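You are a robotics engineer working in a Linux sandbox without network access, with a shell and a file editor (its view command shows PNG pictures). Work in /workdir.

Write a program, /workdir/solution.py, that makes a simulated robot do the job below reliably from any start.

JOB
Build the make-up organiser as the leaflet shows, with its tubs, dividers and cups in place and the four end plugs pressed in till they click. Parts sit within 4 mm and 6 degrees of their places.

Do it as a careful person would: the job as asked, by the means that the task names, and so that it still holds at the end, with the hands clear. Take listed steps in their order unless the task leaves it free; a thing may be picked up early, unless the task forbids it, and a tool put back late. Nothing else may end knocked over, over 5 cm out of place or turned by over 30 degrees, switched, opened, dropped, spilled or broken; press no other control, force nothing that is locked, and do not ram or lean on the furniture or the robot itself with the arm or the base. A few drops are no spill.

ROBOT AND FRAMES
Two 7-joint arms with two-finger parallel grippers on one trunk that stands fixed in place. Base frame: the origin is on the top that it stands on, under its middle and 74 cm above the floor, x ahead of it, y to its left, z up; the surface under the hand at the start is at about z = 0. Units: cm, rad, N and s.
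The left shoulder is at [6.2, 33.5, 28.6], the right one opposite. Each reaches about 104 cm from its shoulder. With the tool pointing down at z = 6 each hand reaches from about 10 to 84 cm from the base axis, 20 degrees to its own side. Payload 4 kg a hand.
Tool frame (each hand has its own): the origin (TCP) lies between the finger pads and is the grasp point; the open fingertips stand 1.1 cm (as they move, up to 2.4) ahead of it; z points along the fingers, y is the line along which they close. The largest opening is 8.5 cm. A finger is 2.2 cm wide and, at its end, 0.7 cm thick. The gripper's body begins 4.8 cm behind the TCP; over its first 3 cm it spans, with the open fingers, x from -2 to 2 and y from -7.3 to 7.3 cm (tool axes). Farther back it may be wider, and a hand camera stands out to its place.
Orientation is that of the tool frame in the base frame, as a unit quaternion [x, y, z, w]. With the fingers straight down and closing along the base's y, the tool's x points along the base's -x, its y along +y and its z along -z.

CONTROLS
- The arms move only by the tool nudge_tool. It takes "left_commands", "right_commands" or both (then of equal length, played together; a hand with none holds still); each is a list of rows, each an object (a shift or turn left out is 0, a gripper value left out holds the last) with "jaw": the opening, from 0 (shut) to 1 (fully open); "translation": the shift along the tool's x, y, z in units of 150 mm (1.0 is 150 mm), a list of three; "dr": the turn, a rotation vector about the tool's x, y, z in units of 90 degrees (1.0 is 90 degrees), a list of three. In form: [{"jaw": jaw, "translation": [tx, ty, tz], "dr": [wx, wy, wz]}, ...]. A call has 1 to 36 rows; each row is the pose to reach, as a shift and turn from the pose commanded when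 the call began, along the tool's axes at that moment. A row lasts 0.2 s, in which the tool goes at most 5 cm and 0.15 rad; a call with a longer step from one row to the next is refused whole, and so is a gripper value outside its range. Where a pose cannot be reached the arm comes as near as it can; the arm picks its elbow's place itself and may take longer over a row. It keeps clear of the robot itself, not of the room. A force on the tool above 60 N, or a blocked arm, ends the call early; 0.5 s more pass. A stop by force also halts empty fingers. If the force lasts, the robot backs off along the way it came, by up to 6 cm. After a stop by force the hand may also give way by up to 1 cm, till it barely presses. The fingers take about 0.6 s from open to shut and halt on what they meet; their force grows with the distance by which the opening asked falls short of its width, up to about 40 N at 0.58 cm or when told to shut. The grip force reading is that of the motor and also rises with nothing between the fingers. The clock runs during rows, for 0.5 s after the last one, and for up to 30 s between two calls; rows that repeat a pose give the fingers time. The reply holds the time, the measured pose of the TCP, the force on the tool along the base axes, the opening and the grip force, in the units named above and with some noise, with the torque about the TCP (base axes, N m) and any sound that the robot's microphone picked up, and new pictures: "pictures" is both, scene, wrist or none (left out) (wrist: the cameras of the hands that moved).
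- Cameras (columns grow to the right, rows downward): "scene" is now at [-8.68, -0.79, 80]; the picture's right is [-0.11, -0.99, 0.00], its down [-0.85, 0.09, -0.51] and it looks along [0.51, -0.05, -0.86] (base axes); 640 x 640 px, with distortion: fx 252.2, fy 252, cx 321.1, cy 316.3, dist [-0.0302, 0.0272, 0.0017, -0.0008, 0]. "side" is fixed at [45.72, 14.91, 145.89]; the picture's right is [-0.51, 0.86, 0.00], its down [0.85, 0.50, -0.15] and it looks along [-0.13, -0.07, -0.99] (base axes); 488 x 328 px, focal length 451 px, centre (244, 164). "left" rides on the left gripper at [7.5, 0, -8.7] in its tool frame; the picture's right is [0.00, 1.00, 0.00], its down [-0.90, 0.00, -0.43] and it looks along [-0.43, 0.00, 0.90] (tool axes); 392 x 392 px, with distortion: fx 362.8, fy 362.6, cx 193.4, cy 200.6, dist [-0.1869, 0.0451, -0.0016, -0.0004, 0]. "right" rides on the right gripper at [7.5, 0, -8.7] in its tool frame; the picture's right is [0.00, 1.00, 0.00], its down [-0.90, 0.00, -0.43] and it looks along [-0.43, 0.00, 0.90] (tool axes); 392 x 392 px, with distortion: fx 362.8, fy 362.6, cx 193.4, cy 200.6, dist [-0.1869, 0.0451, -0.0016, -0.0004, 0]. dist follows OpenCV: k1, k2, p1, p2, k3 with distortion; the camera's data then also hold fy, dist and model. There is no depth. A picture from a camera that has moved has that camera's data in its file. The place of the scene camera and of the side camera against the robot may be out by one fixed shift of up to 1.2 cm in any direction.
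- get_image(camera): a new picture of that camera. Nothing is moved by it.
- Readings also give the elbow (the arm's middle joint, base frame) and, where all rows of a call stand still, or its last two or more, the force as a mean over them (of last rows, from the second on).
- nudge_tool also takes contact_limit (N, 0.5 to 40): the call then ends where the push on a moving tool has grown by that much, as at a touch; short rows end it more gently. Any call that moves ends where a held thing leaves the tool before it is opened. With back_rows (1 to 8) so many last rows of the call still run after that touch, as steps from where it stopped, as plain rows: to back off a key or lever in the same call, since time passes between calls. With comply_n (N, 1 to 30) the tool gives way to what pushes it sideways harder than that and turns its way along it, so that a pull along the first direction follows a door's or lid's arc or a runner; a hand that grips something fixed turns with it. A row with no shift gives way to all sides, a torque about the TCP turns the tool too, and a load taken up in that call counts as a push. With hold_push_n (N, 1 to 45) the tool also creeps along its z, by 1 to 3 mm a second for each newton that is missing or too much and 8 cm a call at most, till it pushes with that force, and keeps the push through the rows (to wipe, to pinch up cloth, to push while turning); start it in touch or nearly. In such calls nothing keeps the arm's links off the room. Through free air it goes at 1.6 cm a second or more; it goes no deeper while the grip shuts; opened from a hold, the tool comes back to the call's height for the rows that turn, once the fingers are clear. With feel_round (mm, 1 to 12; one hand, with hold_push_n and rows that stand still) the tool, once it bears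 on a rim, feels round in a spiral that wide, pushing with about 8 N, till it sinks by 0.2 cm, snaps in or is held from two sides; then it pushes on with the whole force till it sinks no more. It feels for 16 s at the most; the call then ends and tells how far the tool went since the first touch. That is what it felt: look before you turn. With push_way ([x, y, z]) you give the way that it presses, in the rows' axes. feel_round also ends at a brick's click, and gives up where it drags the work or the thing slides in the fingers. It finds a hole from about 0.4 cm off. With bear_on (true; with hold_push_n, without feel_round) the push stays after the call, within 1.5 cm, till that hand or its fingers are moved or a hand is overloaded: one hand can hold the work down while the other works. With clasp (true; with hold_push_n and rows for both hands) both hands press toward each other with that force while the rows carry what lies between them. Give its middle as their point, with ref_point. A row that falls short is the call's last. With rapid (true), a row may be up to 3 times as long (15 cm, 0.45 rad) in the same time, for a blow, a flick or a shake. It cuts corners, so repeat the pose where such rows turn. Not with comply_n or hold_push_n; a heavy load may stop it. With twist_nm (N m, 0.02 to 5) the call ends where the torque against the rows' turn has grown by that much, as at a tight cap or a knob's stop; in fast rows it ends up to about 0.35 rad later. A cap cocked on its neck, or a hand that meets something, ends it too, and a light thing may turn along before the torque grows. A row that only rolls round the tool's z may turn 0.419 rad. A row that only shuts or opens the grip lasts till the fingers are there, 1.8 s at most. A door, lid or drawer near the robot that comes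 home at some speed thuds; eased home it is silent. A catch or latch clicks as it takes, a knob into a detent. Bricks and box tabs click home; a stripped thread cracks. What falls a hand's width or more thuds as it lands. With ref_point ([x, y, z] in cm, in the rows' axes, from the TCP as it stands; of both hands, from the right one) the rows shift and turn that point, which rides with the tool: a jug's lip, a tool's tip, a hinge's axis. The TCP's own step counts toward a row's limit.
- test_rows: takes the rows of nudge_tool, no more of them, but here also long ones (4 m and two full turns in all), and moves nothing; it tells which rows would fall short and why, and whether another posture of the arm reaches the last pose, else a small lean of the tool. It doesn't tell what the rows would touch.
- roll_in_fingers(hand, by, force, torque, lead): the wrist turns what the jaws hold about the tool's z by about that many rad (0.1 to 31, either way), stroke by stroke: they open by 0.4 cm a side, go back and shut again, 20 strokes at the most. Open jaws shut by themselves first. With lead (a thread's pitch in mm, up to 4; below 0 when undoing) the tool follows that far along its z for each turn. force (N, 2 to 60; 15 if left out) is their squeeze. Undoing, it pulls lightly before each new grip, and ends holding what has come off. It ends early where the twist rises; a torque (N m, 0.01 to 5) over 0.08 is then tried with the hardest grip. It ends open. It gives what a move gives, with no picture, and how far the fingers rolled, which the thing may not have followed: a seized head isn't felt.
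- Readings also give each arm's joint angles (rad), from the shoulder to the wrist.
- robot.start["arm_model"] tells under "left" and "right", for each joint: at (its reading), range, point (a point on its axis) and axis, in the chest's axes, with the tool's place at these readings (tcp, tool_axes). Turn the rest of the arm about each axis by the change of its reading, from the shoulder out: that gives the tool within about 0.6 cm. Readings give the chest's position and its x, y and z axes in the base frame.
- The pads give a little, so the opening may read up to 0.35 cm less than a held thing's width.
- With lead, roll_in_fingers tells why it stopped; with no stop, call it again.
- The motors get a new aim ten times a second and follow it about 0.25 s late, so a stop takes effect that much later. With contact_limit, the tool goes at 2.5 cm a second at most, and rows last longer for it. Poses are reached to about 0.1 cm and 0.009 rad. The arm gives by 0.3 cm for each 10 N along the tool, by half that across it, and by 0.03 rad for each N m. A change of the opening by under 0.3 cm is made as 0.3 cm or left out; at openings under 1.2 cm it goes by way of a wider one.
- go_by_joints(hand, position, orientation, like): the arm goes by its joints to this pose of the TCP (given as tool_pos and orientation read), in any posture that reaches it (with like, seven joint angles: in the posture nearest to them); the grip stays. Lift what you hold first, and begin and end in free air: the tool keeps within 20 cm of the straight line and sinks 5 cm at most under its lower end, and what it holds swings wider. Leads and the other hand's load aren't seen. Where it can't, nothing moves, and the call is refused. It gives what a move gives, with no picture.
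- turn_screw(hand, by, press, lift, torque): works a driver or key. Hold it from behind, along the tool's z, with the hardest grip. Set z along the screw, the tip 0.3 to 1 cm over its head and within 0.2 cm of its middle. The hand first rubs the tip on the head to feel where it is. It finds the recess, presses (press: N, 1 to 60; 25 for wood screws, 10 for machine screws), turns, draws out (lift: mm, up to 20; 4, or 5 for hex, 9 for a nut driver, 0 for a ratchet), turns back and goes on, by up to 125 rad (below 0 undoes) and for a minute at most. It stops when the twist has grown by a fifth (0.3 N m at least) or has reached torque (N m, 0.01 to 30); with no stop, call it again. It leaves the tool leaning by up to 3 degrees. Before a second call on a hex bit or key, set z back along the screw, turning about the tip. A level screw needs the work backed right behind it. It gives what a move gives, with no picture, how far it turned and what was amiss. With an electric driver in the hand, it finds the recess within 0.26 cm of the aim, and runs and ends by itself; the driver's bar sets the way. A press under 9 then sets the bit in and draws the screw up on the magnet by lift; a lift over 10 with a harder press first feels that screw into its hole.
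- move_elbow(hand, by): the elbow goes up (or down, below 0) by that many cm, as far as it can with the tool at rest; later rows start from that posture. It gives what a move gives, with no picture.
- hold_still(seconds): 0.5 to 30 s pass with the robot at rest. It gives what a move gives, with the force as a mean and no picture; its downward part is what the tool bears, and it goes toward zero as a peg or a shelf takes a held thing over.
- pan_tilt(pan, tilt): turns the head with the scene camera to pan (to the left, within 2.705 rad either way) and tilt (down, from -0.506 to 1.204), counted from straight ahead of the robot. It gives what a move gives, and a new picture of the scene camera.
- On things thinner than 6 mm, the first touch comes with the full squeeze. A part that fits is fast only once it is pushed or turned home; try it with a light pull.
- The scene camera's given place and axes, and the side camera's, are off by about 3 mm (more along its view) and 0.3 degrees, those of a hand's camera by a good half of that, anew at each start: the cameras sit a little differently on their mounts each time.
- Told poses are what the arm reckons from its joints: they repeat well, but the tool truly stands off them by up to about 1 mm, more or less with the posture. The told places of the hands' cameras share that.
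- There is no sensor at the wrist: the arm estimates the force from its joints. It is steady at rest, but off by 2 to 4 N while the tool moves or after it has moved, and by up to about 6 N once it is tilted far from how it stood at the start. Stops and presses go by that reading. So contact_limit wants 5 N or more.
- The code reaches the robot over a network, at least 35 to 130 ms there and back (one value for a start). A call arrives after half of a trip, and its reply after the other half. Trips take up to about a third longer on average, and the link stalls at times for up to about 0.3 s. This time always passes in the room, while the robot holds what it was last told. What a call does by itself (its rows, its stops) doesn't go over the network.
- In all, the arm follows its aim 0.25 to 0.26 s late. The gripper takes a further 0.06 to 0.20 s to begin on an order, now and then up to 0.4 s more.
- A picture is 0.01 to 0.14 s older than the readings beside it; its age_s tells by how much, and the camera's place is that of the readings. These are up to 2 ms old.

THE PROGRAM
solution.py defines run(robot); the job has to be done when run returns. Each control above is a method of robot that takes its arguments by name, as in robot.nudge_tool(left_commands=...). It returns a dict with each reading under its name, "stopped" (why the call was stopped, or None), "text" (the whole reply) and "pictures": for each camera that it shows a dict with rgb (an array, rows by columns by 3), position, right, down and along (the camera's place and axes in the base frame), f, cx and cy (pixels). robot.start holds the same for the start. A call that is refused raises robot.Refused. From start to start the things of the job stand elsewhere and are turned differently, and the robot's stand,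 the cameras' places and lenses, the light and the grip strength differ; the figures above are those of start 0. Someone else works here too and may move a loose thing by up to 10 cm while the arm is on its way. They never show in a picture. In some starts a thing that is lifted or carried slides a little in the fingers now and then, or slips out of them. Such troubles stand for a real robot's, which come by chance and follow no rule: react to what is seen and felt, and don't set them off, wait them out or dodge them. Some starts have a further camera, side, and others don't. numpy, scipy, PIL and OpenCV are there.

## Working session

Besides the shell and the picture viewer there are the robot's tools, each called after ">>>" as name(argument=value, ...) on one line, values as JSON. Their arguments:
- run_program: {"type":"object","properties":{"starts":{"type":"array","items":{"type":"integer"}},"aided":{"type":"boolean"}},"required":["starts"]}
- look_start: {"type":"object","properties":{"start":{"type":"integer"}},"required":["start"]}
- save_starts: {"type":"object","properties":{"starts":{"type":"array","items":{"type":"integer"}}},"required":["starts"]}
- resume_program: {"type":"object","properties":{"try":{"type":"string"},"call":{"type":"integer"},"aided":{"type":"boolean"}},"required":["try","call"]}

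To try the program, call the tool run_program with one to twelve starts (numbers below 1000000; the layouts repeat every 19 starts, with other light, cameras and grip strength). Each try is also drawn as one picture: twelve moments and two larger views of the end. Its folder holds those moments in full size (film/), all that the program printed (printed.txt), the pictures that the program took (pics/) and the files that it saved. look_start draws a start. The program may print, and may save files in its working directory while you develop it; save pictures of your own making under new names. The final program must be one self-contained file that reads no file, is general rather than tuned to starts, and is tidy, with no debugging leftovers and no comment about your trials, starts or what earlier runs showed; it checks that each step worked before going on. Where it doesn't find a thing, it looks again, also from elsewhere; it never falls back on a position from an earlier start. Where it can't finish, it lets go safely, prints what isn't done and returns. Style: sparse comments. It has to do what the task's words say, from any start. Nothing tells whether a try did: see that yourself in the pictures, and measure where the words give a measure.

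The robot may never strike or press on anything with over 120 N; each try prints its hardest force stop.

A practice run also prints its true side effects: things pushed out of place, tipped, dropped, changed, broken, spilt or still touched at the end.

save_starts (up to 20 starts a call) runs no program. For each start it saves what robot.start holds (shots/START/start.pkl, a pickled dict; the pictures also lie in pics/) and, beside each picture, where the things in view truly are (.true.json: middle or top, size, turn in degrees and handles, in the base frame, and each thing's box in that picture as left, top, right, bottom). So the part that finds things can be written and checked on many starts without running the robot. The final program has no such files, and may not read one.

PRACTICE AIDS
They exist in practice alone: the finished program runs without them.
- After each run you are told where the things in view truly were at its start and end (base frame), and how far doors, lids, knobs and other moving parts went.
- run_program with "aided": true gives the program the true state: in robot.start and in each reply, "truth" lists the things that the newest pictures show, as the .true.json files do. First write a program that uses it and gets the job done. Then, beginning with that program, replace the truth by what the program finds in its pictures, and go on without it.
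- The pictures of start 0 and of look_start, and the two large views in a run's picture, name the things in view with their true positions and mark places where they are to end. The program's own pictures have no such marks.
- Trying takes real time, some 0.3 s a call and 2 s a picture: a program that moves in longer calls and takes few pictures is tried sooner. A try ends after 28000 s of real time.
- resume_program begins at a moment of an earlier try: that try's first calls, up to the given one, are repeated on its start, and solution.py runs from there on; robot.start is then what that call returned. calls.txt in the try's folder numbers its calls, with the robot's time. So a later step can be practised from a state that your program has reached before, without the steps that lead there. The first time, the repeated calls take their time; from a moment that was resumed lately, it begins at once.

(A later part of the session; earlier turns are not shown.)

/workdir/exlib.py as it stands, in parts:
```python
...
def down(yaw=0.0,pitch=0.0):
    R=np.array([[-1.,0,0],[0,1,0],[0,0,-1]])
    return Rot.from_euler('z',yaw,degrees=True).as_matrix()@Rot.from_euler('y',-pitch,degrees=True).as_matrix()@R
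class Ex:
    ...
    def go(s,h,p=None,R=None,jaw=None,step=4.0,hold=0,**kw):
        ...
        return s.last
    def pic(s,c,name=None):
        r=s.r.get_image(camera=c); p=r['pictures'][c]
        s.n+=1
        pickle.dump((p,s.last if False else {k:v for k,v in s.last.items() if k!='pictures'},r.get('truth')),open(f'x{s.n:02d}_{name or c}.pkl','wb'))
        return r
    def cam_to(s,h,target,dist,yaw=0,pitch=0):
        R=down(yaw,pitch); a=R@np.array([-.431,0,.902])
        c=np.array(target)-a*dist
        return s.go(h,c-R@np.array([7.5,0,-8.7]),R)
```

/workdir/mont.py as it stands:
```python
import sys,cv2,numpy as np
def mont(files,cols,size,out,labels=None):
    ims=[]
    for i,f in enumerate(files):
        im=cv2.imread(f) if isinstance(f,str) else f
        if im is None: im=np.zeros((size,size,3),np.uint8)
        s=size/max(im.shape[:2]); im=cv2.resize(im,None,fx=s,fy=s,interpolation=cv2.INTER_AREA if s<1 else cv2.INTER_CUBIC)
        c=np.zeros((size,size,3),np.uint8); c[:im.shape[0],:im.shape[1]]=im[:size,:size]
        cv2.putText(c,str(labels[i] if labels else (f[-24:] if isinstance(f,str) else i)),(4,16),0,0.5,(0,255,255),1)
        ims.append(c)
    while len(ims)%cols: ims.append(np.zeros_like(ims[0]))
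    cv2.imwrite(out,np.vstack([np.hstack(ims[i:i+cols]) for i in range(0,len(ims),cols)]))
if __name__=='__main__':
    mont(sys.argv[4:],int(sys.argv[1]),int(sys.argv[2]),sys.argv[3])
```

View /workdir/v/a.png

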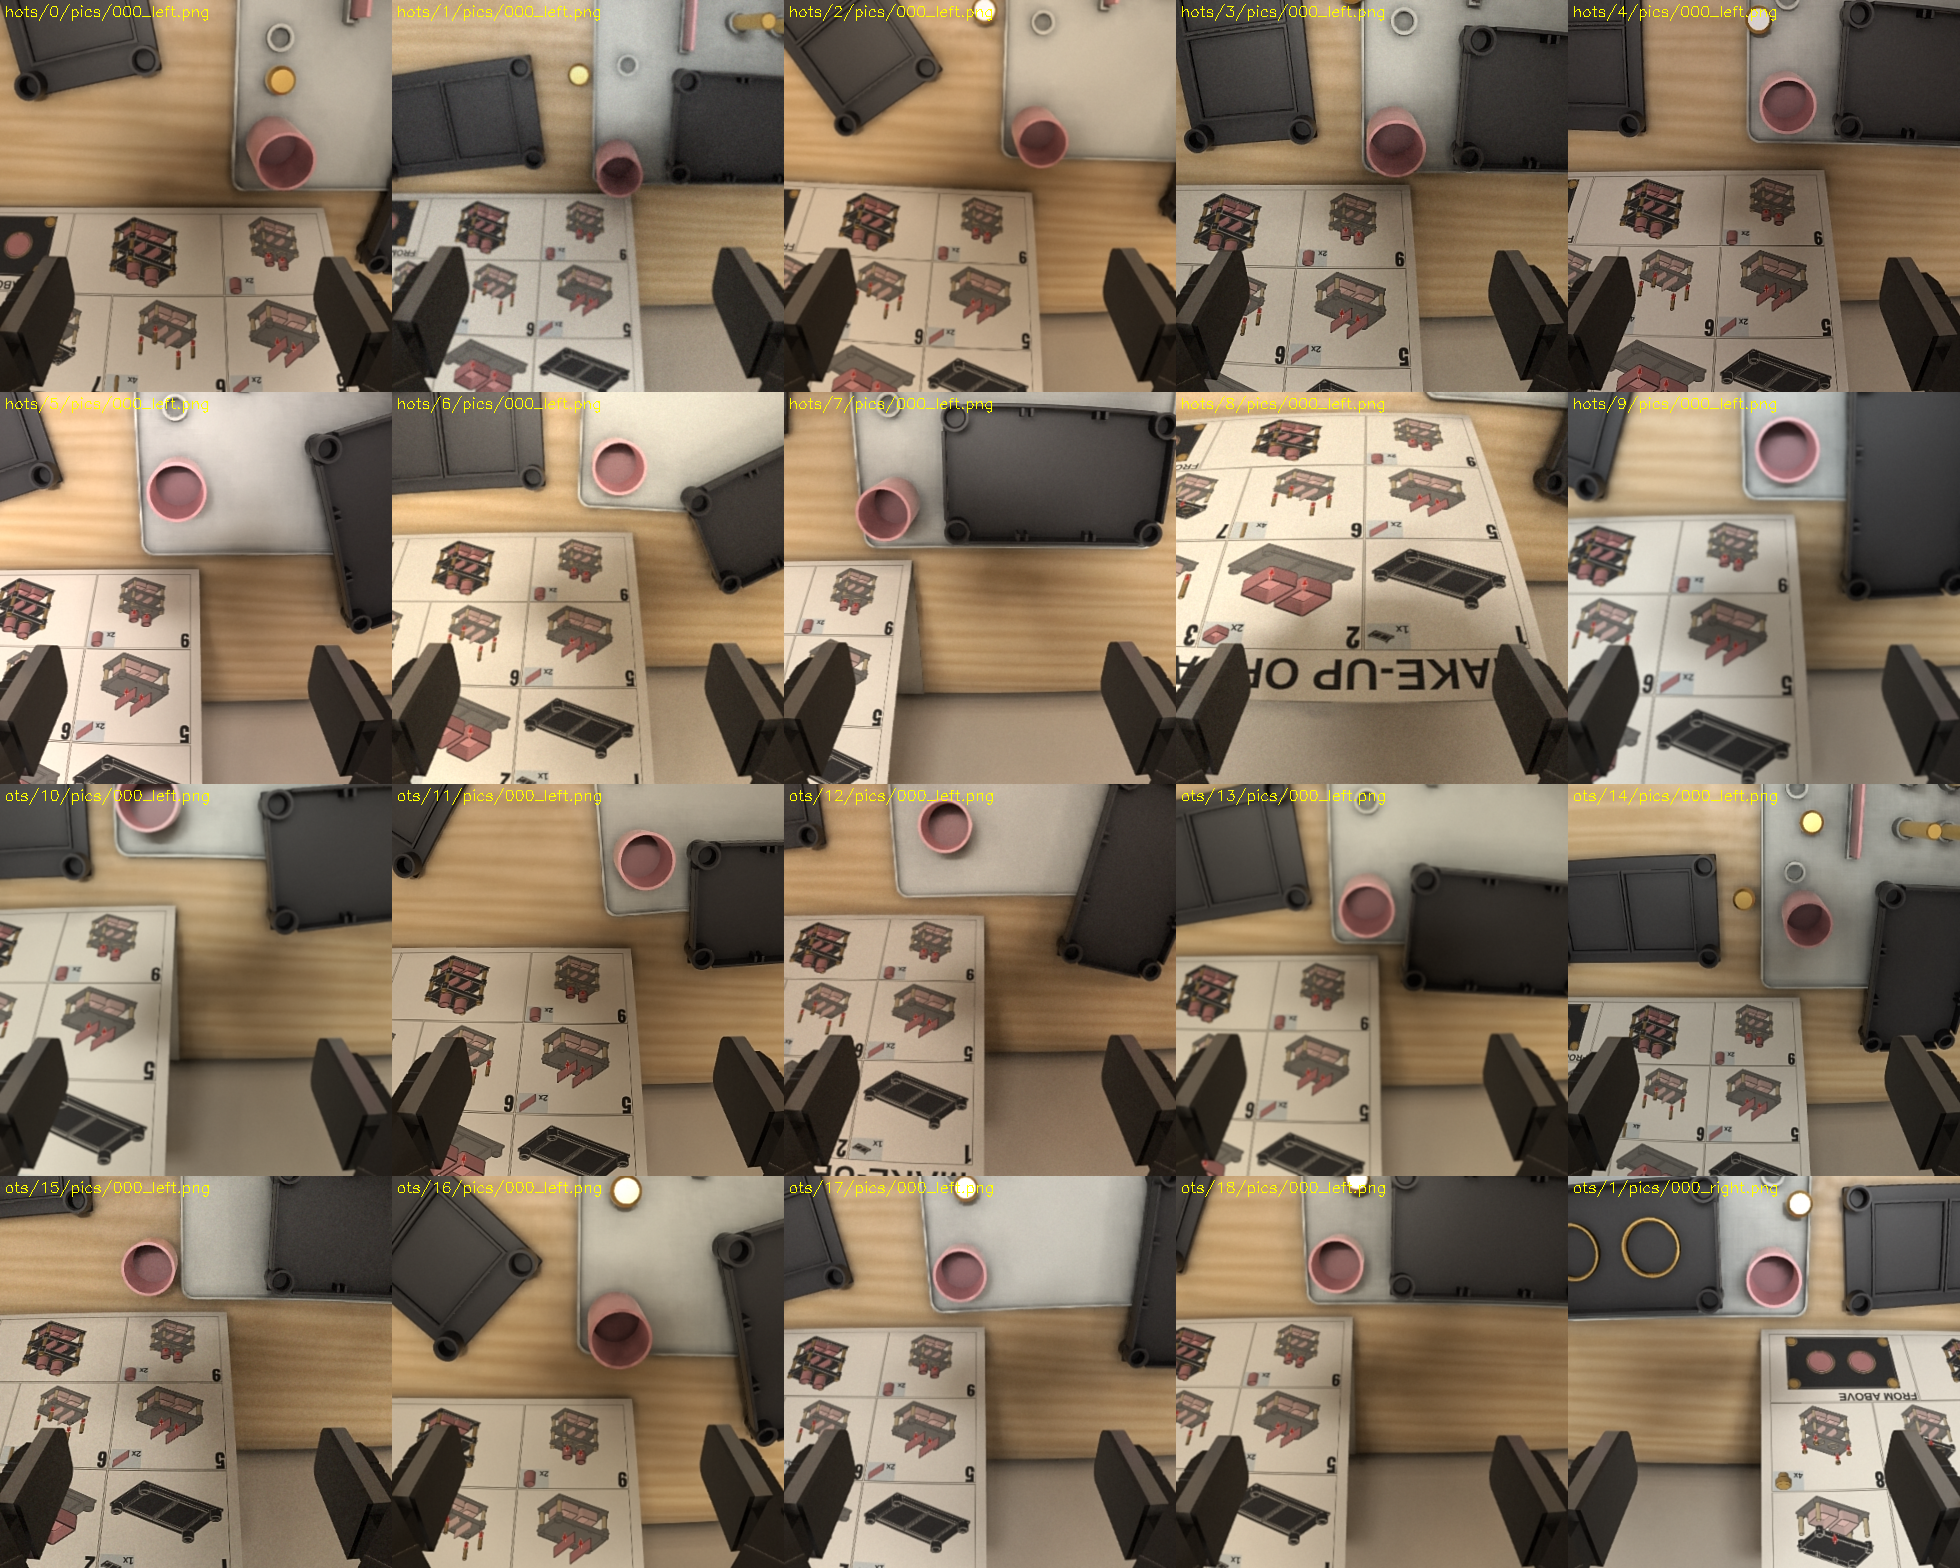

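```bash
cd /workdir; python3 - <<'E'
import pickle,numpy as np,glob
from scipy.spatial.transform import Rotation as Rot
np.set_printoptions(precision=3,suppress=True,linewidth=200)
for f in sorted(glob.glob('runs/003_start0/x*.pkl')):
    p,d,t=pickle.load(open(f,'rb')); h=f.split('_')[-1][:-4]
    R=Rot.from_quat(d[h+'_orientation']).as_matrix()
    print(f[-14:],R.T@(p['position']-d[h+'_tool_pos']),R.T@p['along'],R.T@p['right'],p['age_s'],d[h+'_joint angles'],d.get(h+" joints allow a turn about the tool's z of"))
print(d.keys())
E
```

```text
0/x01_left.pkl [ 7.642 -0.035 -8.774] [-0.431 -0.001  0.902] [-0.002  1.    -0.   ] 0.025 [0.934, 0.33, -0.258, 1.522, 0.527, 1.169, 1.792] [1.396, -5.76]
0/x02_left.pkl [ 7.616 -0.005 -8.806] [-0.431 -0.001  0.903] [-0.002  1.    -0.   ] 0.043 [0.571, 0.415, -0.173, 1.574, 0.463, 0.871, 2.173] [1.047, -6.283]
0/x03_left.pkl [ 7.606 -0.016 -8.766] [-0.431 -0.     0.902] [-0.  1.  0.] 0.019 [0.574, 0.492, -0.178, 1.716, 0.48, 0.724, 2.098] [1.396, -6.283]
0/x04_left.pkl [ 7.623 -0.026 -8.765] [-0.431  0.001  0.902] [-0.001  1.    -0.001] 0.037 [0.737, 0.576, -0.183, 1.307, 0.51, 1.035, 2.054] [1.222, -6.109]
0/x05_left.pkl [ 7.584 -0.036 -8.801] [-0.43   0.     0.903] [-0.001  1.    -0.001] 0.033 [0.749, 0.637, -0.168, 1.454, 0.48, 0.883, 1.986] [1.396, -6.109]
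0/x06_left.pkl [ 7.617 -0.055 -8.756] [-0.431 -0.002  0.902] [-0.003  1.     0.001] 0.028 [0.876, 0.768, -0.168, 0.946, 0.503, 1.218, 2.035] [1.047, -5.76]
0/x07_left.pkl [ 7.617 -0.03  -8.785] [-0.43  -0.     0.903] [-0.002  1.    -0.001] 0.033 [0.873, 0.812, -0.185, 1.108, 0.49, 1.077, 1.951] [1.222, -5.76]
0/x08_left.pkl [ 7.63  -0.012 -8.779] [-0.43  -0.001  0.903] [-0.001  1.     0.001] 0.028 [0.876, 0.497, -0.347, 1.621, 0.18, 1.063, 1.869] [2.094, -5.76]
0/x09_left.pkl [ 7.633 -0.053 -8.644] [-0.433  0.002  0.901] [ 0.     1.    -0.002] 0.033 [0.572, 0.806, -0.435, 1.15, -0.04, 1.501, 2.227] [1.571, -5.934]
0/x10_left.pkl [ 7.643 -0.027 -8.725] [-0.431  0.002  0.902] [-0.     1.    -0.002] 0.048 [0.677, 0.703, -0.253, 1.689, 0.236, 0.778, 2.094] [1.571, -6.283]
0/x11_left.pkl [ 7.665 -0.043 -8.699] [-0.432  0.001  0.902] [ 0.     1.    -0.001] 0.027 [0.461, 0.469, -0.278, 2.046, 0.206, 0.654, 2.271] [1.745, -6.283]
0/x12_left.pkl [ 7.646 -0.054 -8.752] [-0.429  0.001  0.903] [-0.001  1.    -0.001] 0.032 [0.414, 0.182, -0.363, 2.335, 0.122, 0.63, 2.267] [2.443, -6.283]
0/x13_left.pkl [ 7.625 -0.073 -8.699] [-0.432  0.002  0.902] [-0.001  1.    -0.002] 0.028 [0.105, 0.031, -0.251, 2.349, 0.007, 0.764, 2.78] [0.175, -5.76]
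0/x14_left.pkl [ 7.655 -0.048 -8.759] [-0.432  0.003  0.902] [-0.     1.    -0.003] 0.03 [-1.283, 0.44, -1.609, 2.384, 0.583, 0.867, 2.41] [1.92, -6.109]
0/x15_left.pkl [ 7.617 -0.053 -8.745] [-0.431  0.001  0.902] [ 0.     1.    -0.001] 0.04 [-0.695, 0.623, -1.234, 1.777, 0.632, 1.213, 2.419] [1.222, -6.283]
0/x16_left.pkl [ 7.559 -0.106 -8.718] [-0.431  0.001  0.902] [-0.001  1.    -0.002] 0.046 [-0.698, 1.609, -2.244, 1.794, 1.41, 2.049, 3.061] [0.0, -6.283]
/x17_right.pkl [ 7.555  0.113 -8.75 ] [-0.43  -0.     0.903] [-0.002  1.    -0.001] 0.049 [0.717, 0.429, 1.255, 2.009, -0.478, 1.044, -2.377] [1.396, -6.109]
/x18_right.pkl [ 7.565  0.079 -8.705] [-0.43   0.002  0.903] [-0.001  1.    -0.003] 0.024 [0.618, 0.393, 0.939, 2.351, -0.948, 0.464, -2.056] [1.222, -6.283]
/x19_right.pkl [ 7.55   0.035 -8.75 ] [-0.43   0.002  0.903] [ 0.001  1.    -0.002] 0.03 [1.95, 0.449, 2.108, 2.372, -0.443, 1.054, -2.71] [1.396, -6.283]
dict_keys(['stopped', 'text', 't', 'left_tool_pos', 'left_orientation', 'left_ft_force', 'left_ft_torque', 'left_finger_gap', 'left_finger_force', 'left_joint angles', 'left_elbow', 'right_tool_pos', 'right_orientation', 'right_ft_force', 'right_ft_torque', 'right_finger_gap', 'right_finger_force', 'right_joint angles', 'right_elbow', "right joints allow a turn about the tool's z of", 'chest position', 'chest axes', 'head pan, tilt', 'truth'])
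```

```bash
cd /workdir; python3 - <<'E'
s=open('exlib.py').read()
s=s.replace('''    def pic(s,c,name=None):''','''    def snap(s,h,name):
        s.last=s.r.nudge_tool(**{h+'_commands':[{},{}]},pictures='wrist')
        s.n+=1
        pickle.dump((s.last['pictures'][h],{k:v for k,v in s.last.items() if k!='pictures'},h),open(f'x{s.n:02d}_{name}.pkl','wb'))
    def pic(s,c,name=None):''')
open('exlib.py','w').write(s)
E
cat exlib.py > solution.py; cat >> solution.py <<'E'
def run(robot):
    e=Ex(robot)
    def v(h,t,d,yaw,pitch,name):
        e.cam_to(h,t,d,yaw,pitch); e.snap(h,name)
    B=[31.6,-8.3,1]
    e.go('left',[35,-6,28],down(0,0))
    for d,yaw,pitch in ((32,0,-25),(30,0,0),(28,0,20),(30,45,-25),(30,90,-25),(26,90,0),(22,90,25),(30,135,-25),(30,170,-15),(30,90,-15),(30,0,-15),(30,-45,-25)):
        v('left',B,d,yaw,pitch,'base')
    v('left',[23,-12,1],15,0,-25,'base')
    v('left',[40,-2,1],15,0,-25,'base')
    v('left',[40,-2,1],18,0,25,'base')
    e.go('left',[35,-4,20],down(0,-25))
    for j in (0.7,0.4,0.2,0.0,1.0):
        e.go('left',jaw=j,hold=3); e.snap('left','finger')
    v('left',[42,10,1],16,0,-25,'plug')
    v('left',[42,10,1],18,45,20,'plug')
    v('left',[42,10,1],20,70,38,'plug')
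    e.go('left',[40,12,22],down(45,0))
    v('left',[48,10,4],18,0,-25,'cup')
    v('left',[48,10,4],22,0,10,'cup')
    G=[51.6,29.5,2]
    v('left',G,30,0,-25,'groo')
    v('left',G,30,0,0,'groo')
    v('left',G,24,80,-25,'groo')
    v('left',G,24,80,5,'groo')
    v('left',[56,24,2],22,80,35,'groo')
    v('left',[48,24,2],14,80,-25,'groo')
    v('left',[55,34,2],14,80,-10,'groo')
    e.go('left',[45,25,24],down(40,0))
    v('left',[30.2,33.6,3],22,0,-25,'tub')
    v('left',[30.2,33.6,3],24,40,-45,'tub')
    v('left',[30.2,24.6,5],22,0,-25,'post')
    v('left',[30.2,24.6,5],24,60,0,'post')
    v('left',[30.2,16.4,3],20,0,-25,'div')
    v('left',[30.2,16.4,3],22,70,10,'div')
    v('left',[30.2,20.4,4],24,90,35,'div')
    e.go('left',[40,20,30],down(0,0))
    Rg=[45.4,-40.7,2]
    v('right',Rg,26,0,-25,'ring')
    v('right',Rg,26,0,0,'ring')
    v('right',Rg,30,-80,-25,'ring')
    v('right',Rg,26,-80,20,'ring')
    v('right',[40,-32,2],22,-50,35,'ring')
    e.go('right',[35,-25,30],down(0,0))
    e.go('left',[35,15,22],down(0,0))
    v('right',[35,15,30],36,90,50,'hand')
    e.go('left',[35,15,22],down(90,0)); e.snap('right','hand')
    e.go('left',jaw=0.25,hold=3); e.snap('right','hand')
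    e.go('left',jaw=0.0,hold=3); e.snap('right','hand')
E
```

```text
(no output)
```

>>> run_program(starts=[0])

```text
start 0: the program ran to its end; ended at 153 s after 103 calls; force stops 0; side effects: none; picture: runs/004_start0/film.png
truly, at the start (base frame, cm): rack base middle [31.6, -8.3, 1.3], turned 10.0 degrees; grooved shelf middle [51.6, 29.5, 2.0], turned -8.0 degrees; ringed shelf middle [45.4, -40.7, 2.2], turned -94.0 degrees; rack post middle [27.5, 22.1, 4.8], turned -90.0 degrees; rack post middle [27.5, 26.9, 4.8], turned -90.0 degrees; rack post middle [33.1, 22.2, 4.8], turned -90.0 degrees; rack post middle [33.1, 27.0, 4.8], turned -90.0 degrees; little tub middle [30.2, 33.6, 2.5], turned -90.0 degrees; brush cup middle [47.9, 10.3, 3.5], turned -90.0 degrees; shelf divider middle [30.3, 16.4, 2.6], turned -90.0 degrees; rack post middle [27.3, -35.2, 4.8], turned -93.0 degrees; rack post middle [27.0, -40.0, 4.8], turned -93.0 degrees; rack post middle [32.9, -35.5, 4.8], turned -93.0 degrees; rack post middle [32.6, -40.3, 4.8], turned -93.0 degrees; little tub middle [29.4, -46.8, 2.5], turned -94.0 degrees; brush cup middle [48.3, -24.5, 3.5], turned -94.0 degrees
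truly, at the end (base frame, cm): rack base middle [31.6, -8.3, 1.3], turned 10.0 degrees; grooved shelf middle [51.6, 29.5, 2.0], turned -8.0 degrees; ringed shelf middle [45.4, -40.7, 2.2], turned -94.0 degrees; rack post middle [27.5, 22.1, 4.8], turned -90.0 degrees; rack post middle [27.5, 26.9, 4.8], turned -90.0 degrees; rack post middle [33.1, 22.2, 4.8], turned -90.0 degrees; rack post middle [33.1, 27.0, 4.8], turned -90.0 degrees; little tub middle [30.2, 33.6, 2.5], turned -90.0 degrees; brush cup middle [47.9, 10.3, 3.5], turned -90.0 degrees; shelf divider middle [30.3, 16.4, 2.6], turned -90.0 degrees; rack post middle [27.3, -35.2, 4.8], turned -93.0 degrees; rack post middle [27.0, -40.0, 4.8], turned -93.0 degrees; rack post middle [32.9, -35.5, 4.8], turned -93.0 degrees; rack post middle [32.6, -40.3, 4.8], turned -93.0 degrees; little tub middle [29.4, -46.8, 2.5], turned -94.0 degrees; brush cup middle [48.3, -24.5, 3.5], turned -94.0 degrees
F [1.8, 1.6, -0.9] gap 8.47 0.0 stop None t 87.7
left go [48.52 26.94  4.94] got [48.56 26.94  4.93] ang 0.15 F [0.5, -0.4, -2.1] gap 8.47 0.0 stop None t 91.0
left go [55.37 36.09  5.61] got [55.37 36.13  5.53] ang 0.59 F [2.5, 0.3, -0.3] gap 8.47 0.1 stop None t 93.1
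left go [45. 25. 24.] got [45.01 25.06 23.89] ang 0.34 F [1.3, 0.7, -0.7] gap 8.47 0.1 stop None t 96.6
left go [33.11 33.6  13.94] got [33.07 33.66 13.99] ang 0.23 F [1.5, 1.7, 0.0] gap 8.47 0.0 stop None t 98.3
left go [35.67 38.19 14.17] got [35.61 38.22 14.26] ang 0.49 F [1.9, -0.8, -2.0] gap 8.47 0.1 stop None t 101.9
left go [33.11 24.6  15.94] got [33.14 24.56 15.95] ang 0.27 F [1.5, 1.2, -2.0] gap 8.47 0.1 stop None t 104.7
left go [28.78 22.14 17.95] got [28.73 22.17 17.93] ang 0.30 F [0.8, 0.8, -0.5] gap 8.47 0.0 stop None t 108.0
left go [33.13 16.4  11.94] got [33.12 16.39 11.97] ang 0.45 F [1.2, -0.1, -2.5] gap 8.47 0.2 stop None t 111.3
left go [28.87 12.75 13.63] got [28.87 12.76 13.62] ang 0.45 F [1.1, 1.5, -2.0] gap 8.47 0.0 stop None t 114.8
left go [30.2  10.64 12.98] got [30.17 10.64 13.05] ang 0.26 F [0.1, 1.2, -2.2] gap 8.47 0.0 stop None t 117.1
left go [40. 20. 30.] got [40.17 20.09 29.98] ang 0.38 F [0.9, 0.5, -2.0] gap 8.47 0.1 stop None t 121.2
right go [ 48.28 -40.7   16.94] got [ 48.26 -40.78  16.95] ang 0.37 F [0.5, 1.6, -0.2] gap 8.51 0.0 stop None t 122.5
right go [ 41.69 -40.7   16.75] got [ 41.7  -40.69  16.8 ] ang 0.11 F [-0.6, 0.8, 1.1] gap 8.51 0.0 stop None t 124.8
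right go [ 45.89 -43.49  20.93] got [ 45.64 -43.35  20.79] ang 4.12 F [0.2, 0.7, 0.1] gap 8.51 0.1 stop None t 128.7
right go [ 43.92 -32.3   14.59] got [ 44.69 -37.62  17.49] ang 21.23 F [1.5, 0.5, 1.9] gap 8.51 0.0 stop None t 131.0
right go [ 34.85 -25.86   9.99] got [ 34.72 -25.91   9.99] ang 0.61 F [1.7, 0.0, 1.0] gap 8.51 0.1 stop None t 133.7
right go [ 35. -25.  30.] got [ 35.04 -25.    29.99] ang 0.26 F [1.3, 0.0, 0.1] gap 8.51 0.0 stop None t 136.8
left go [35. 15. 22.] got [35.06 14.97 22.06] ang 0.47 F [1.3, -0.4, -1.0] gap 8.47 0.0 stop None t 138.7
right go [35.   -8.36 39.14] got [35.   -8.3  39.23] ang 0.32 F [-0.5, 0.0, 0.2] gap 8.51 0.1 stop None t 141.8
left go [35. 15. 22.] got [34.9  15.03 21.93] ang 0.23 F [0.9, 1.2, -1.1] gap 8.47 0.1 stop None t 146.5
left go [34.91 15.03 21.94] got [34.91 15.03 21.93] ang 0.00 F [0.8, 1.3, -1.2] gap 2.13 0.1 stop None t 149.2
left go [34.91 15.03 21.93] got [34.91 15.03 21.93] ang 0.00 F [0.8, 1.1, -1.1] gap 0.0 29.5 stop None t 151.9
```

```bash
cd /workdir; cat > ds.py <<'E'
import pickle,glob,numpy as np,cv2
from mont import mont
def load(pat): return [(f,)+pickle.load(open(f,'rb')) for f in sorted(glob.glob(pat))]
def show(items,cols,size,out,gamma=1.0):
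    mont([np.clip(255*(p['rgb'][...,::-1]/255.)**gamma,0,255).astype(np.uint8) for f,p,*_ in items],cols,size,out,[f.split('/')[-1] for f,*_ in items])
E
python3 -c "
from ds import *
d=load('runs/004_start0/x*.pkl'); print(len(d))
show(d[14:26],4,490,'v/a.png',0.75); show(d[26:38],4,490,'v/b.png',0.7); show(d[38:],4,490,'v/c.png',0.7)"; head -48 runs/004_start0/printed.txt | cut -c1-110
```

```text
48
left go [35. -6. 28.] got [34.97 -6.03 28.06] ang 0.16 F [1.3, 1.0, -2.1] gap 8.51 0.0 stop None t 1.5
left go [34.42 -8.3  21.93] got [34.44 -8.29 21.86] ang 0.18 F [2.0, 1.2, -1.9] gap 8.51 0.1 stop None t 2.9
left go [26.17 -8.3  19.36] got [26.15 -8.26 19.38] ang 0.28 F [1.1, 0.7, -1.3] gap 8.51 0.1 stop None t 5.2
left go [21.64 -8.3  15.  ] got [21.69 -8.35 14.95] ang 0.27 F [0.9, -0.5, -0.5] gap 8.51 0.1 stop None t 7.3
left go [33.61 -6.29 19.93] got [33.58 -6.31 20.  ] ang 0.26 F [1.2, -0.2, -2.7] gap 8.51 0.1 stop None t 10.4
left go [31.6  -5.46 19.93] got [31.65 -5.38 19.95] ang 0.28 F [2.7, -0.7, -1.8] gap 8.51 0.0 stop None t 13.1
left go [ 31.6  -12.01  15.75] got [ 31.64 -12.    15.68] ang 0.48 F [1.9, 0.3, -1.7] gap 8.51 0.0 stop None t
left go [ 31.6  -14.81  10.26] got [ 31.61 -14.88  10.3 ] ang 0.23 F [1.2, 0.1, -0.8] gap 8.51 0.0 stop None t
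left go [29.59 -6.29 19.93] got [29.54 -6.31 20.05] ang 0.25 F [1.9, -0.1, -0.1] gap 8.51 0.1 stop None t 21.2
left go [32.09 -8.39 20.14] got [32.14 -8.34 20.08] ang 0.29 F [1.3, 1.0, -2.4] gap 8.51 0.0 stop None t 23.7
left go [31.6  -8.79 20.14] got [31.6  -8.82 20.17] ang 0.31 F [2.6, -0.4, -2.8] gap 8.51 0.1 stop None t 27.2
left go [31.11 -8.3  20.14] got [31.1  -8.27 20.09] ang 0.39 F [1.0, 0.4, -1.2] gap 8.51 0.0 stop None t 31.1
left go [ 33.61 -10.31  19.93] got [ 33.63 -10.32  19.87] ang 0.39 F [1.7, 1.9, -2.4] gap 8.51 0.0 stop None t
left go [ 25.98 -12.     4.94] got [ 26.02 -12.02   4.99] ang 0.17 F [2.6, 0.1, -1.3] gap 8.51 0.0 stop None t
left go [42.98 -2.    4.94] got [42.99 -2.14  5.  ] ang 0.17 F [1.9, 2.1, -1.4] gap 8.51 0.1 stop None t 39.7
left go [36.58 -2.    7.72] got [36.62 -2.07  7.77] ang 0.24 F [1.7, 0.7, 0.0] gap 8.51 0.0 stop None t 43.4
left go [35. -4. 20.] got [35.01 -4.03 19.99] ang 0.43 F [0.3, 0.1, -1.0] gap 8.51 0.1 stop None t 46.3
left go [35.01 -4.03 19.99] got [35.02 -4.03 20.01] ang 0.49 F [0.2, 0.3, -0.9] gap 5.93 0.2 stop None t 48.1
left go [35.01 -4.03 20.01] got [35.01 -4.03 20.01] ang 0.00 F [0.2, 0.2, -0.9] gap 3.44 0.0 stop None t 50.8
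left go [35.01 -4.03 20.01] got [35.02 -4.03 20.01] ang 0.00 F [0.2, 0.3, -1.1] gap 1.73 0.0 stop None t 53.3
left go [35.01 -4.03 20.01] got [35.02 -4.03 20.01] ang 0.00 F [0.3, 0.2, -0.9] gap 0.0 29.2 stop None t 55.8
left go [35.02 -4.03 20.01] got [35.02 -4.03 20.01] ang 0.00 F [0.3, 0.4, -1.0] gap 8.47 0.1 stop None t 58.7
left go [44.97 10.    5.94] got [44.94 10.01  5.92] ang 0.42 F [1.6, 0.1, -3.2] gap 8.47 0.0 stop None t 61.4
left go [40.01  8.01  7.99] got [40.01  8.09  7.98] ang 0.31 F [1.1, 0.7, -1.2] gap 8.47 0.0 stop None t 64.5
left go [39.73  3.77  7.67] got [39.69  3.69  7.75] ang 0.17 F [1.9, 0.9, -1.3] gap 8.47 0.2 stop None t 66.8
left go [40. 12. 22.] got [39.97 12.   22.03] ang 0.34 F [1.1, 0.4, 0.2] gap 8.47 0.1 stop None t 69.6
left go [50.95 10.   10.94] got [50.98  9.93 10.88] ang 0.24 F [1.9, -1.6, -2.1] gap 8.47 0.0 stop None t 71.5
left go [44.11 10.   14.63] got [44.12  9.99 14.69] ang 0.27 F [0.5, -0.8, 1.0] gap 8.47 0.0 stop None t 74.1
left go [54.44 29.5  20.93] got [54.46 29.49 20.98] ang 0.40 F [0.8, 1.3, -2.0] gap 8.47 0.1 stop None t 76.8
left go [46.17 29.5  20.36] got [46.18 29.5  20.39] ang 0.23 F [2.5, 0.8, -0.9] gap 8.47 0.0 stop None t 79.2
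left go [52.1  32.35 14.94] got [52.16 32.33 14.99] ang 0.25 F [2.9, -0.4, -0.5] gap 8.47 0.0 stop None t 82.9
left go [50.91 25.6  14.65] got [50.91 25.63 14.67] ang 0.61 F [0.9, 1.6, -0.6] gap 8.47 0.1 stop None t 85.3
left go [54.61 16.11  9.99] got [54.69 16.12  9.98] ang 0.48 F [1.8, 1.6, -0.9] gap 8.47 0.0 stop None t 87.7
left go [48.52 26.94  4.94] got [48.56 26.94  4.93] ang 0.15 F [0.5, -0.4, -2.1] gap 8.47 0.0 stop None t 91.0
left go [55.37 36.09  5.61] got [55.37 36.13  5.53] ang 0.59 F [2.5, 0.3, -0.3] gap 8.47 0.1 stop None t 93.1
left go [45. 25. 24.] got [45.01 25.06 23.89] ang 0.34 F [1.3, 0.7, -0.7] gap 8.47 0.1 stop None t 96.6
left go [33.11 33.6  13.94] got [33.07 33.66 13.99] ang 0.23 F [1.5, 1.7, 0.0] gap 8.47 0.0 stop None t 98.3
left go [35.67 38.19 14.17] got [35.61 38.22 14.26] ang 0.49 F [1.9, -0.8, -2.0] gap 8.47 0.1 stop None t 101.
left go [33.11 24.6  15.94] got [33.14 24.56 15.95] ang 0.27 F [1.5, 1.2, -2.0] gap 8.47 0.1 stop None t 104.7
left go [28.78 22.14 17.95] got [28.73 22.17 17.93] ang 0.30 F [0.8, 0.8, -0.5] gap 8.47 0.0 stop None t 108.0
left go [33.13 16.4  11.94] got [33.12 16.39 11.97] ang 0.45 F [1.2, -0.1, -2.5] gap 8.47 0.2 stop None t 111.
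left go [28.87 12.75 13.63] got [28.87 12.76 13.62] ang 0.45 F [1.1, 1.5, -2.0] gap 8.47 0.0 stop None t 114.8
left go [30.2  10.64 12.98] got [30.17 10.64 13.05] ang 0.26 F [0.1, 1.2, -2.2] gap 8.47 0.0 stop None t 117.1
left go [40. 20. 30.] got [40.17 20.09 29.98] ang 0.38 F [0.9, 0.5, -2.0] gap 8.47 0.1 stop None t 121.2
right go [ 48.28 -40.7   16.94] got [ 48.26 -40.78  16.95] ang 0.37 F [0.5, 1.6, -0.2] gap 8.51 0.0 stop None 
right go [ 41.69 -40.7   16.75] got [ 41.7  -40.69  16.8 ] ang 0.11 F [-0.6, 0.8, 1.1] gap 8.51 0.0 stop None 
right go [ 45.89 -43.49  20.93] got [ 45.64 -43.35  20.79] ang 4.12 F [0.2, 0.7, 0.1] gap 8.51 0.1 stop None t
right go [ 43.92 -32.3   14.59] got [ 44.69 -37.62  17.49] ang 21.23 F [1.5, 0.5, 1.9] gap 8.51 0.0 stop None 
```

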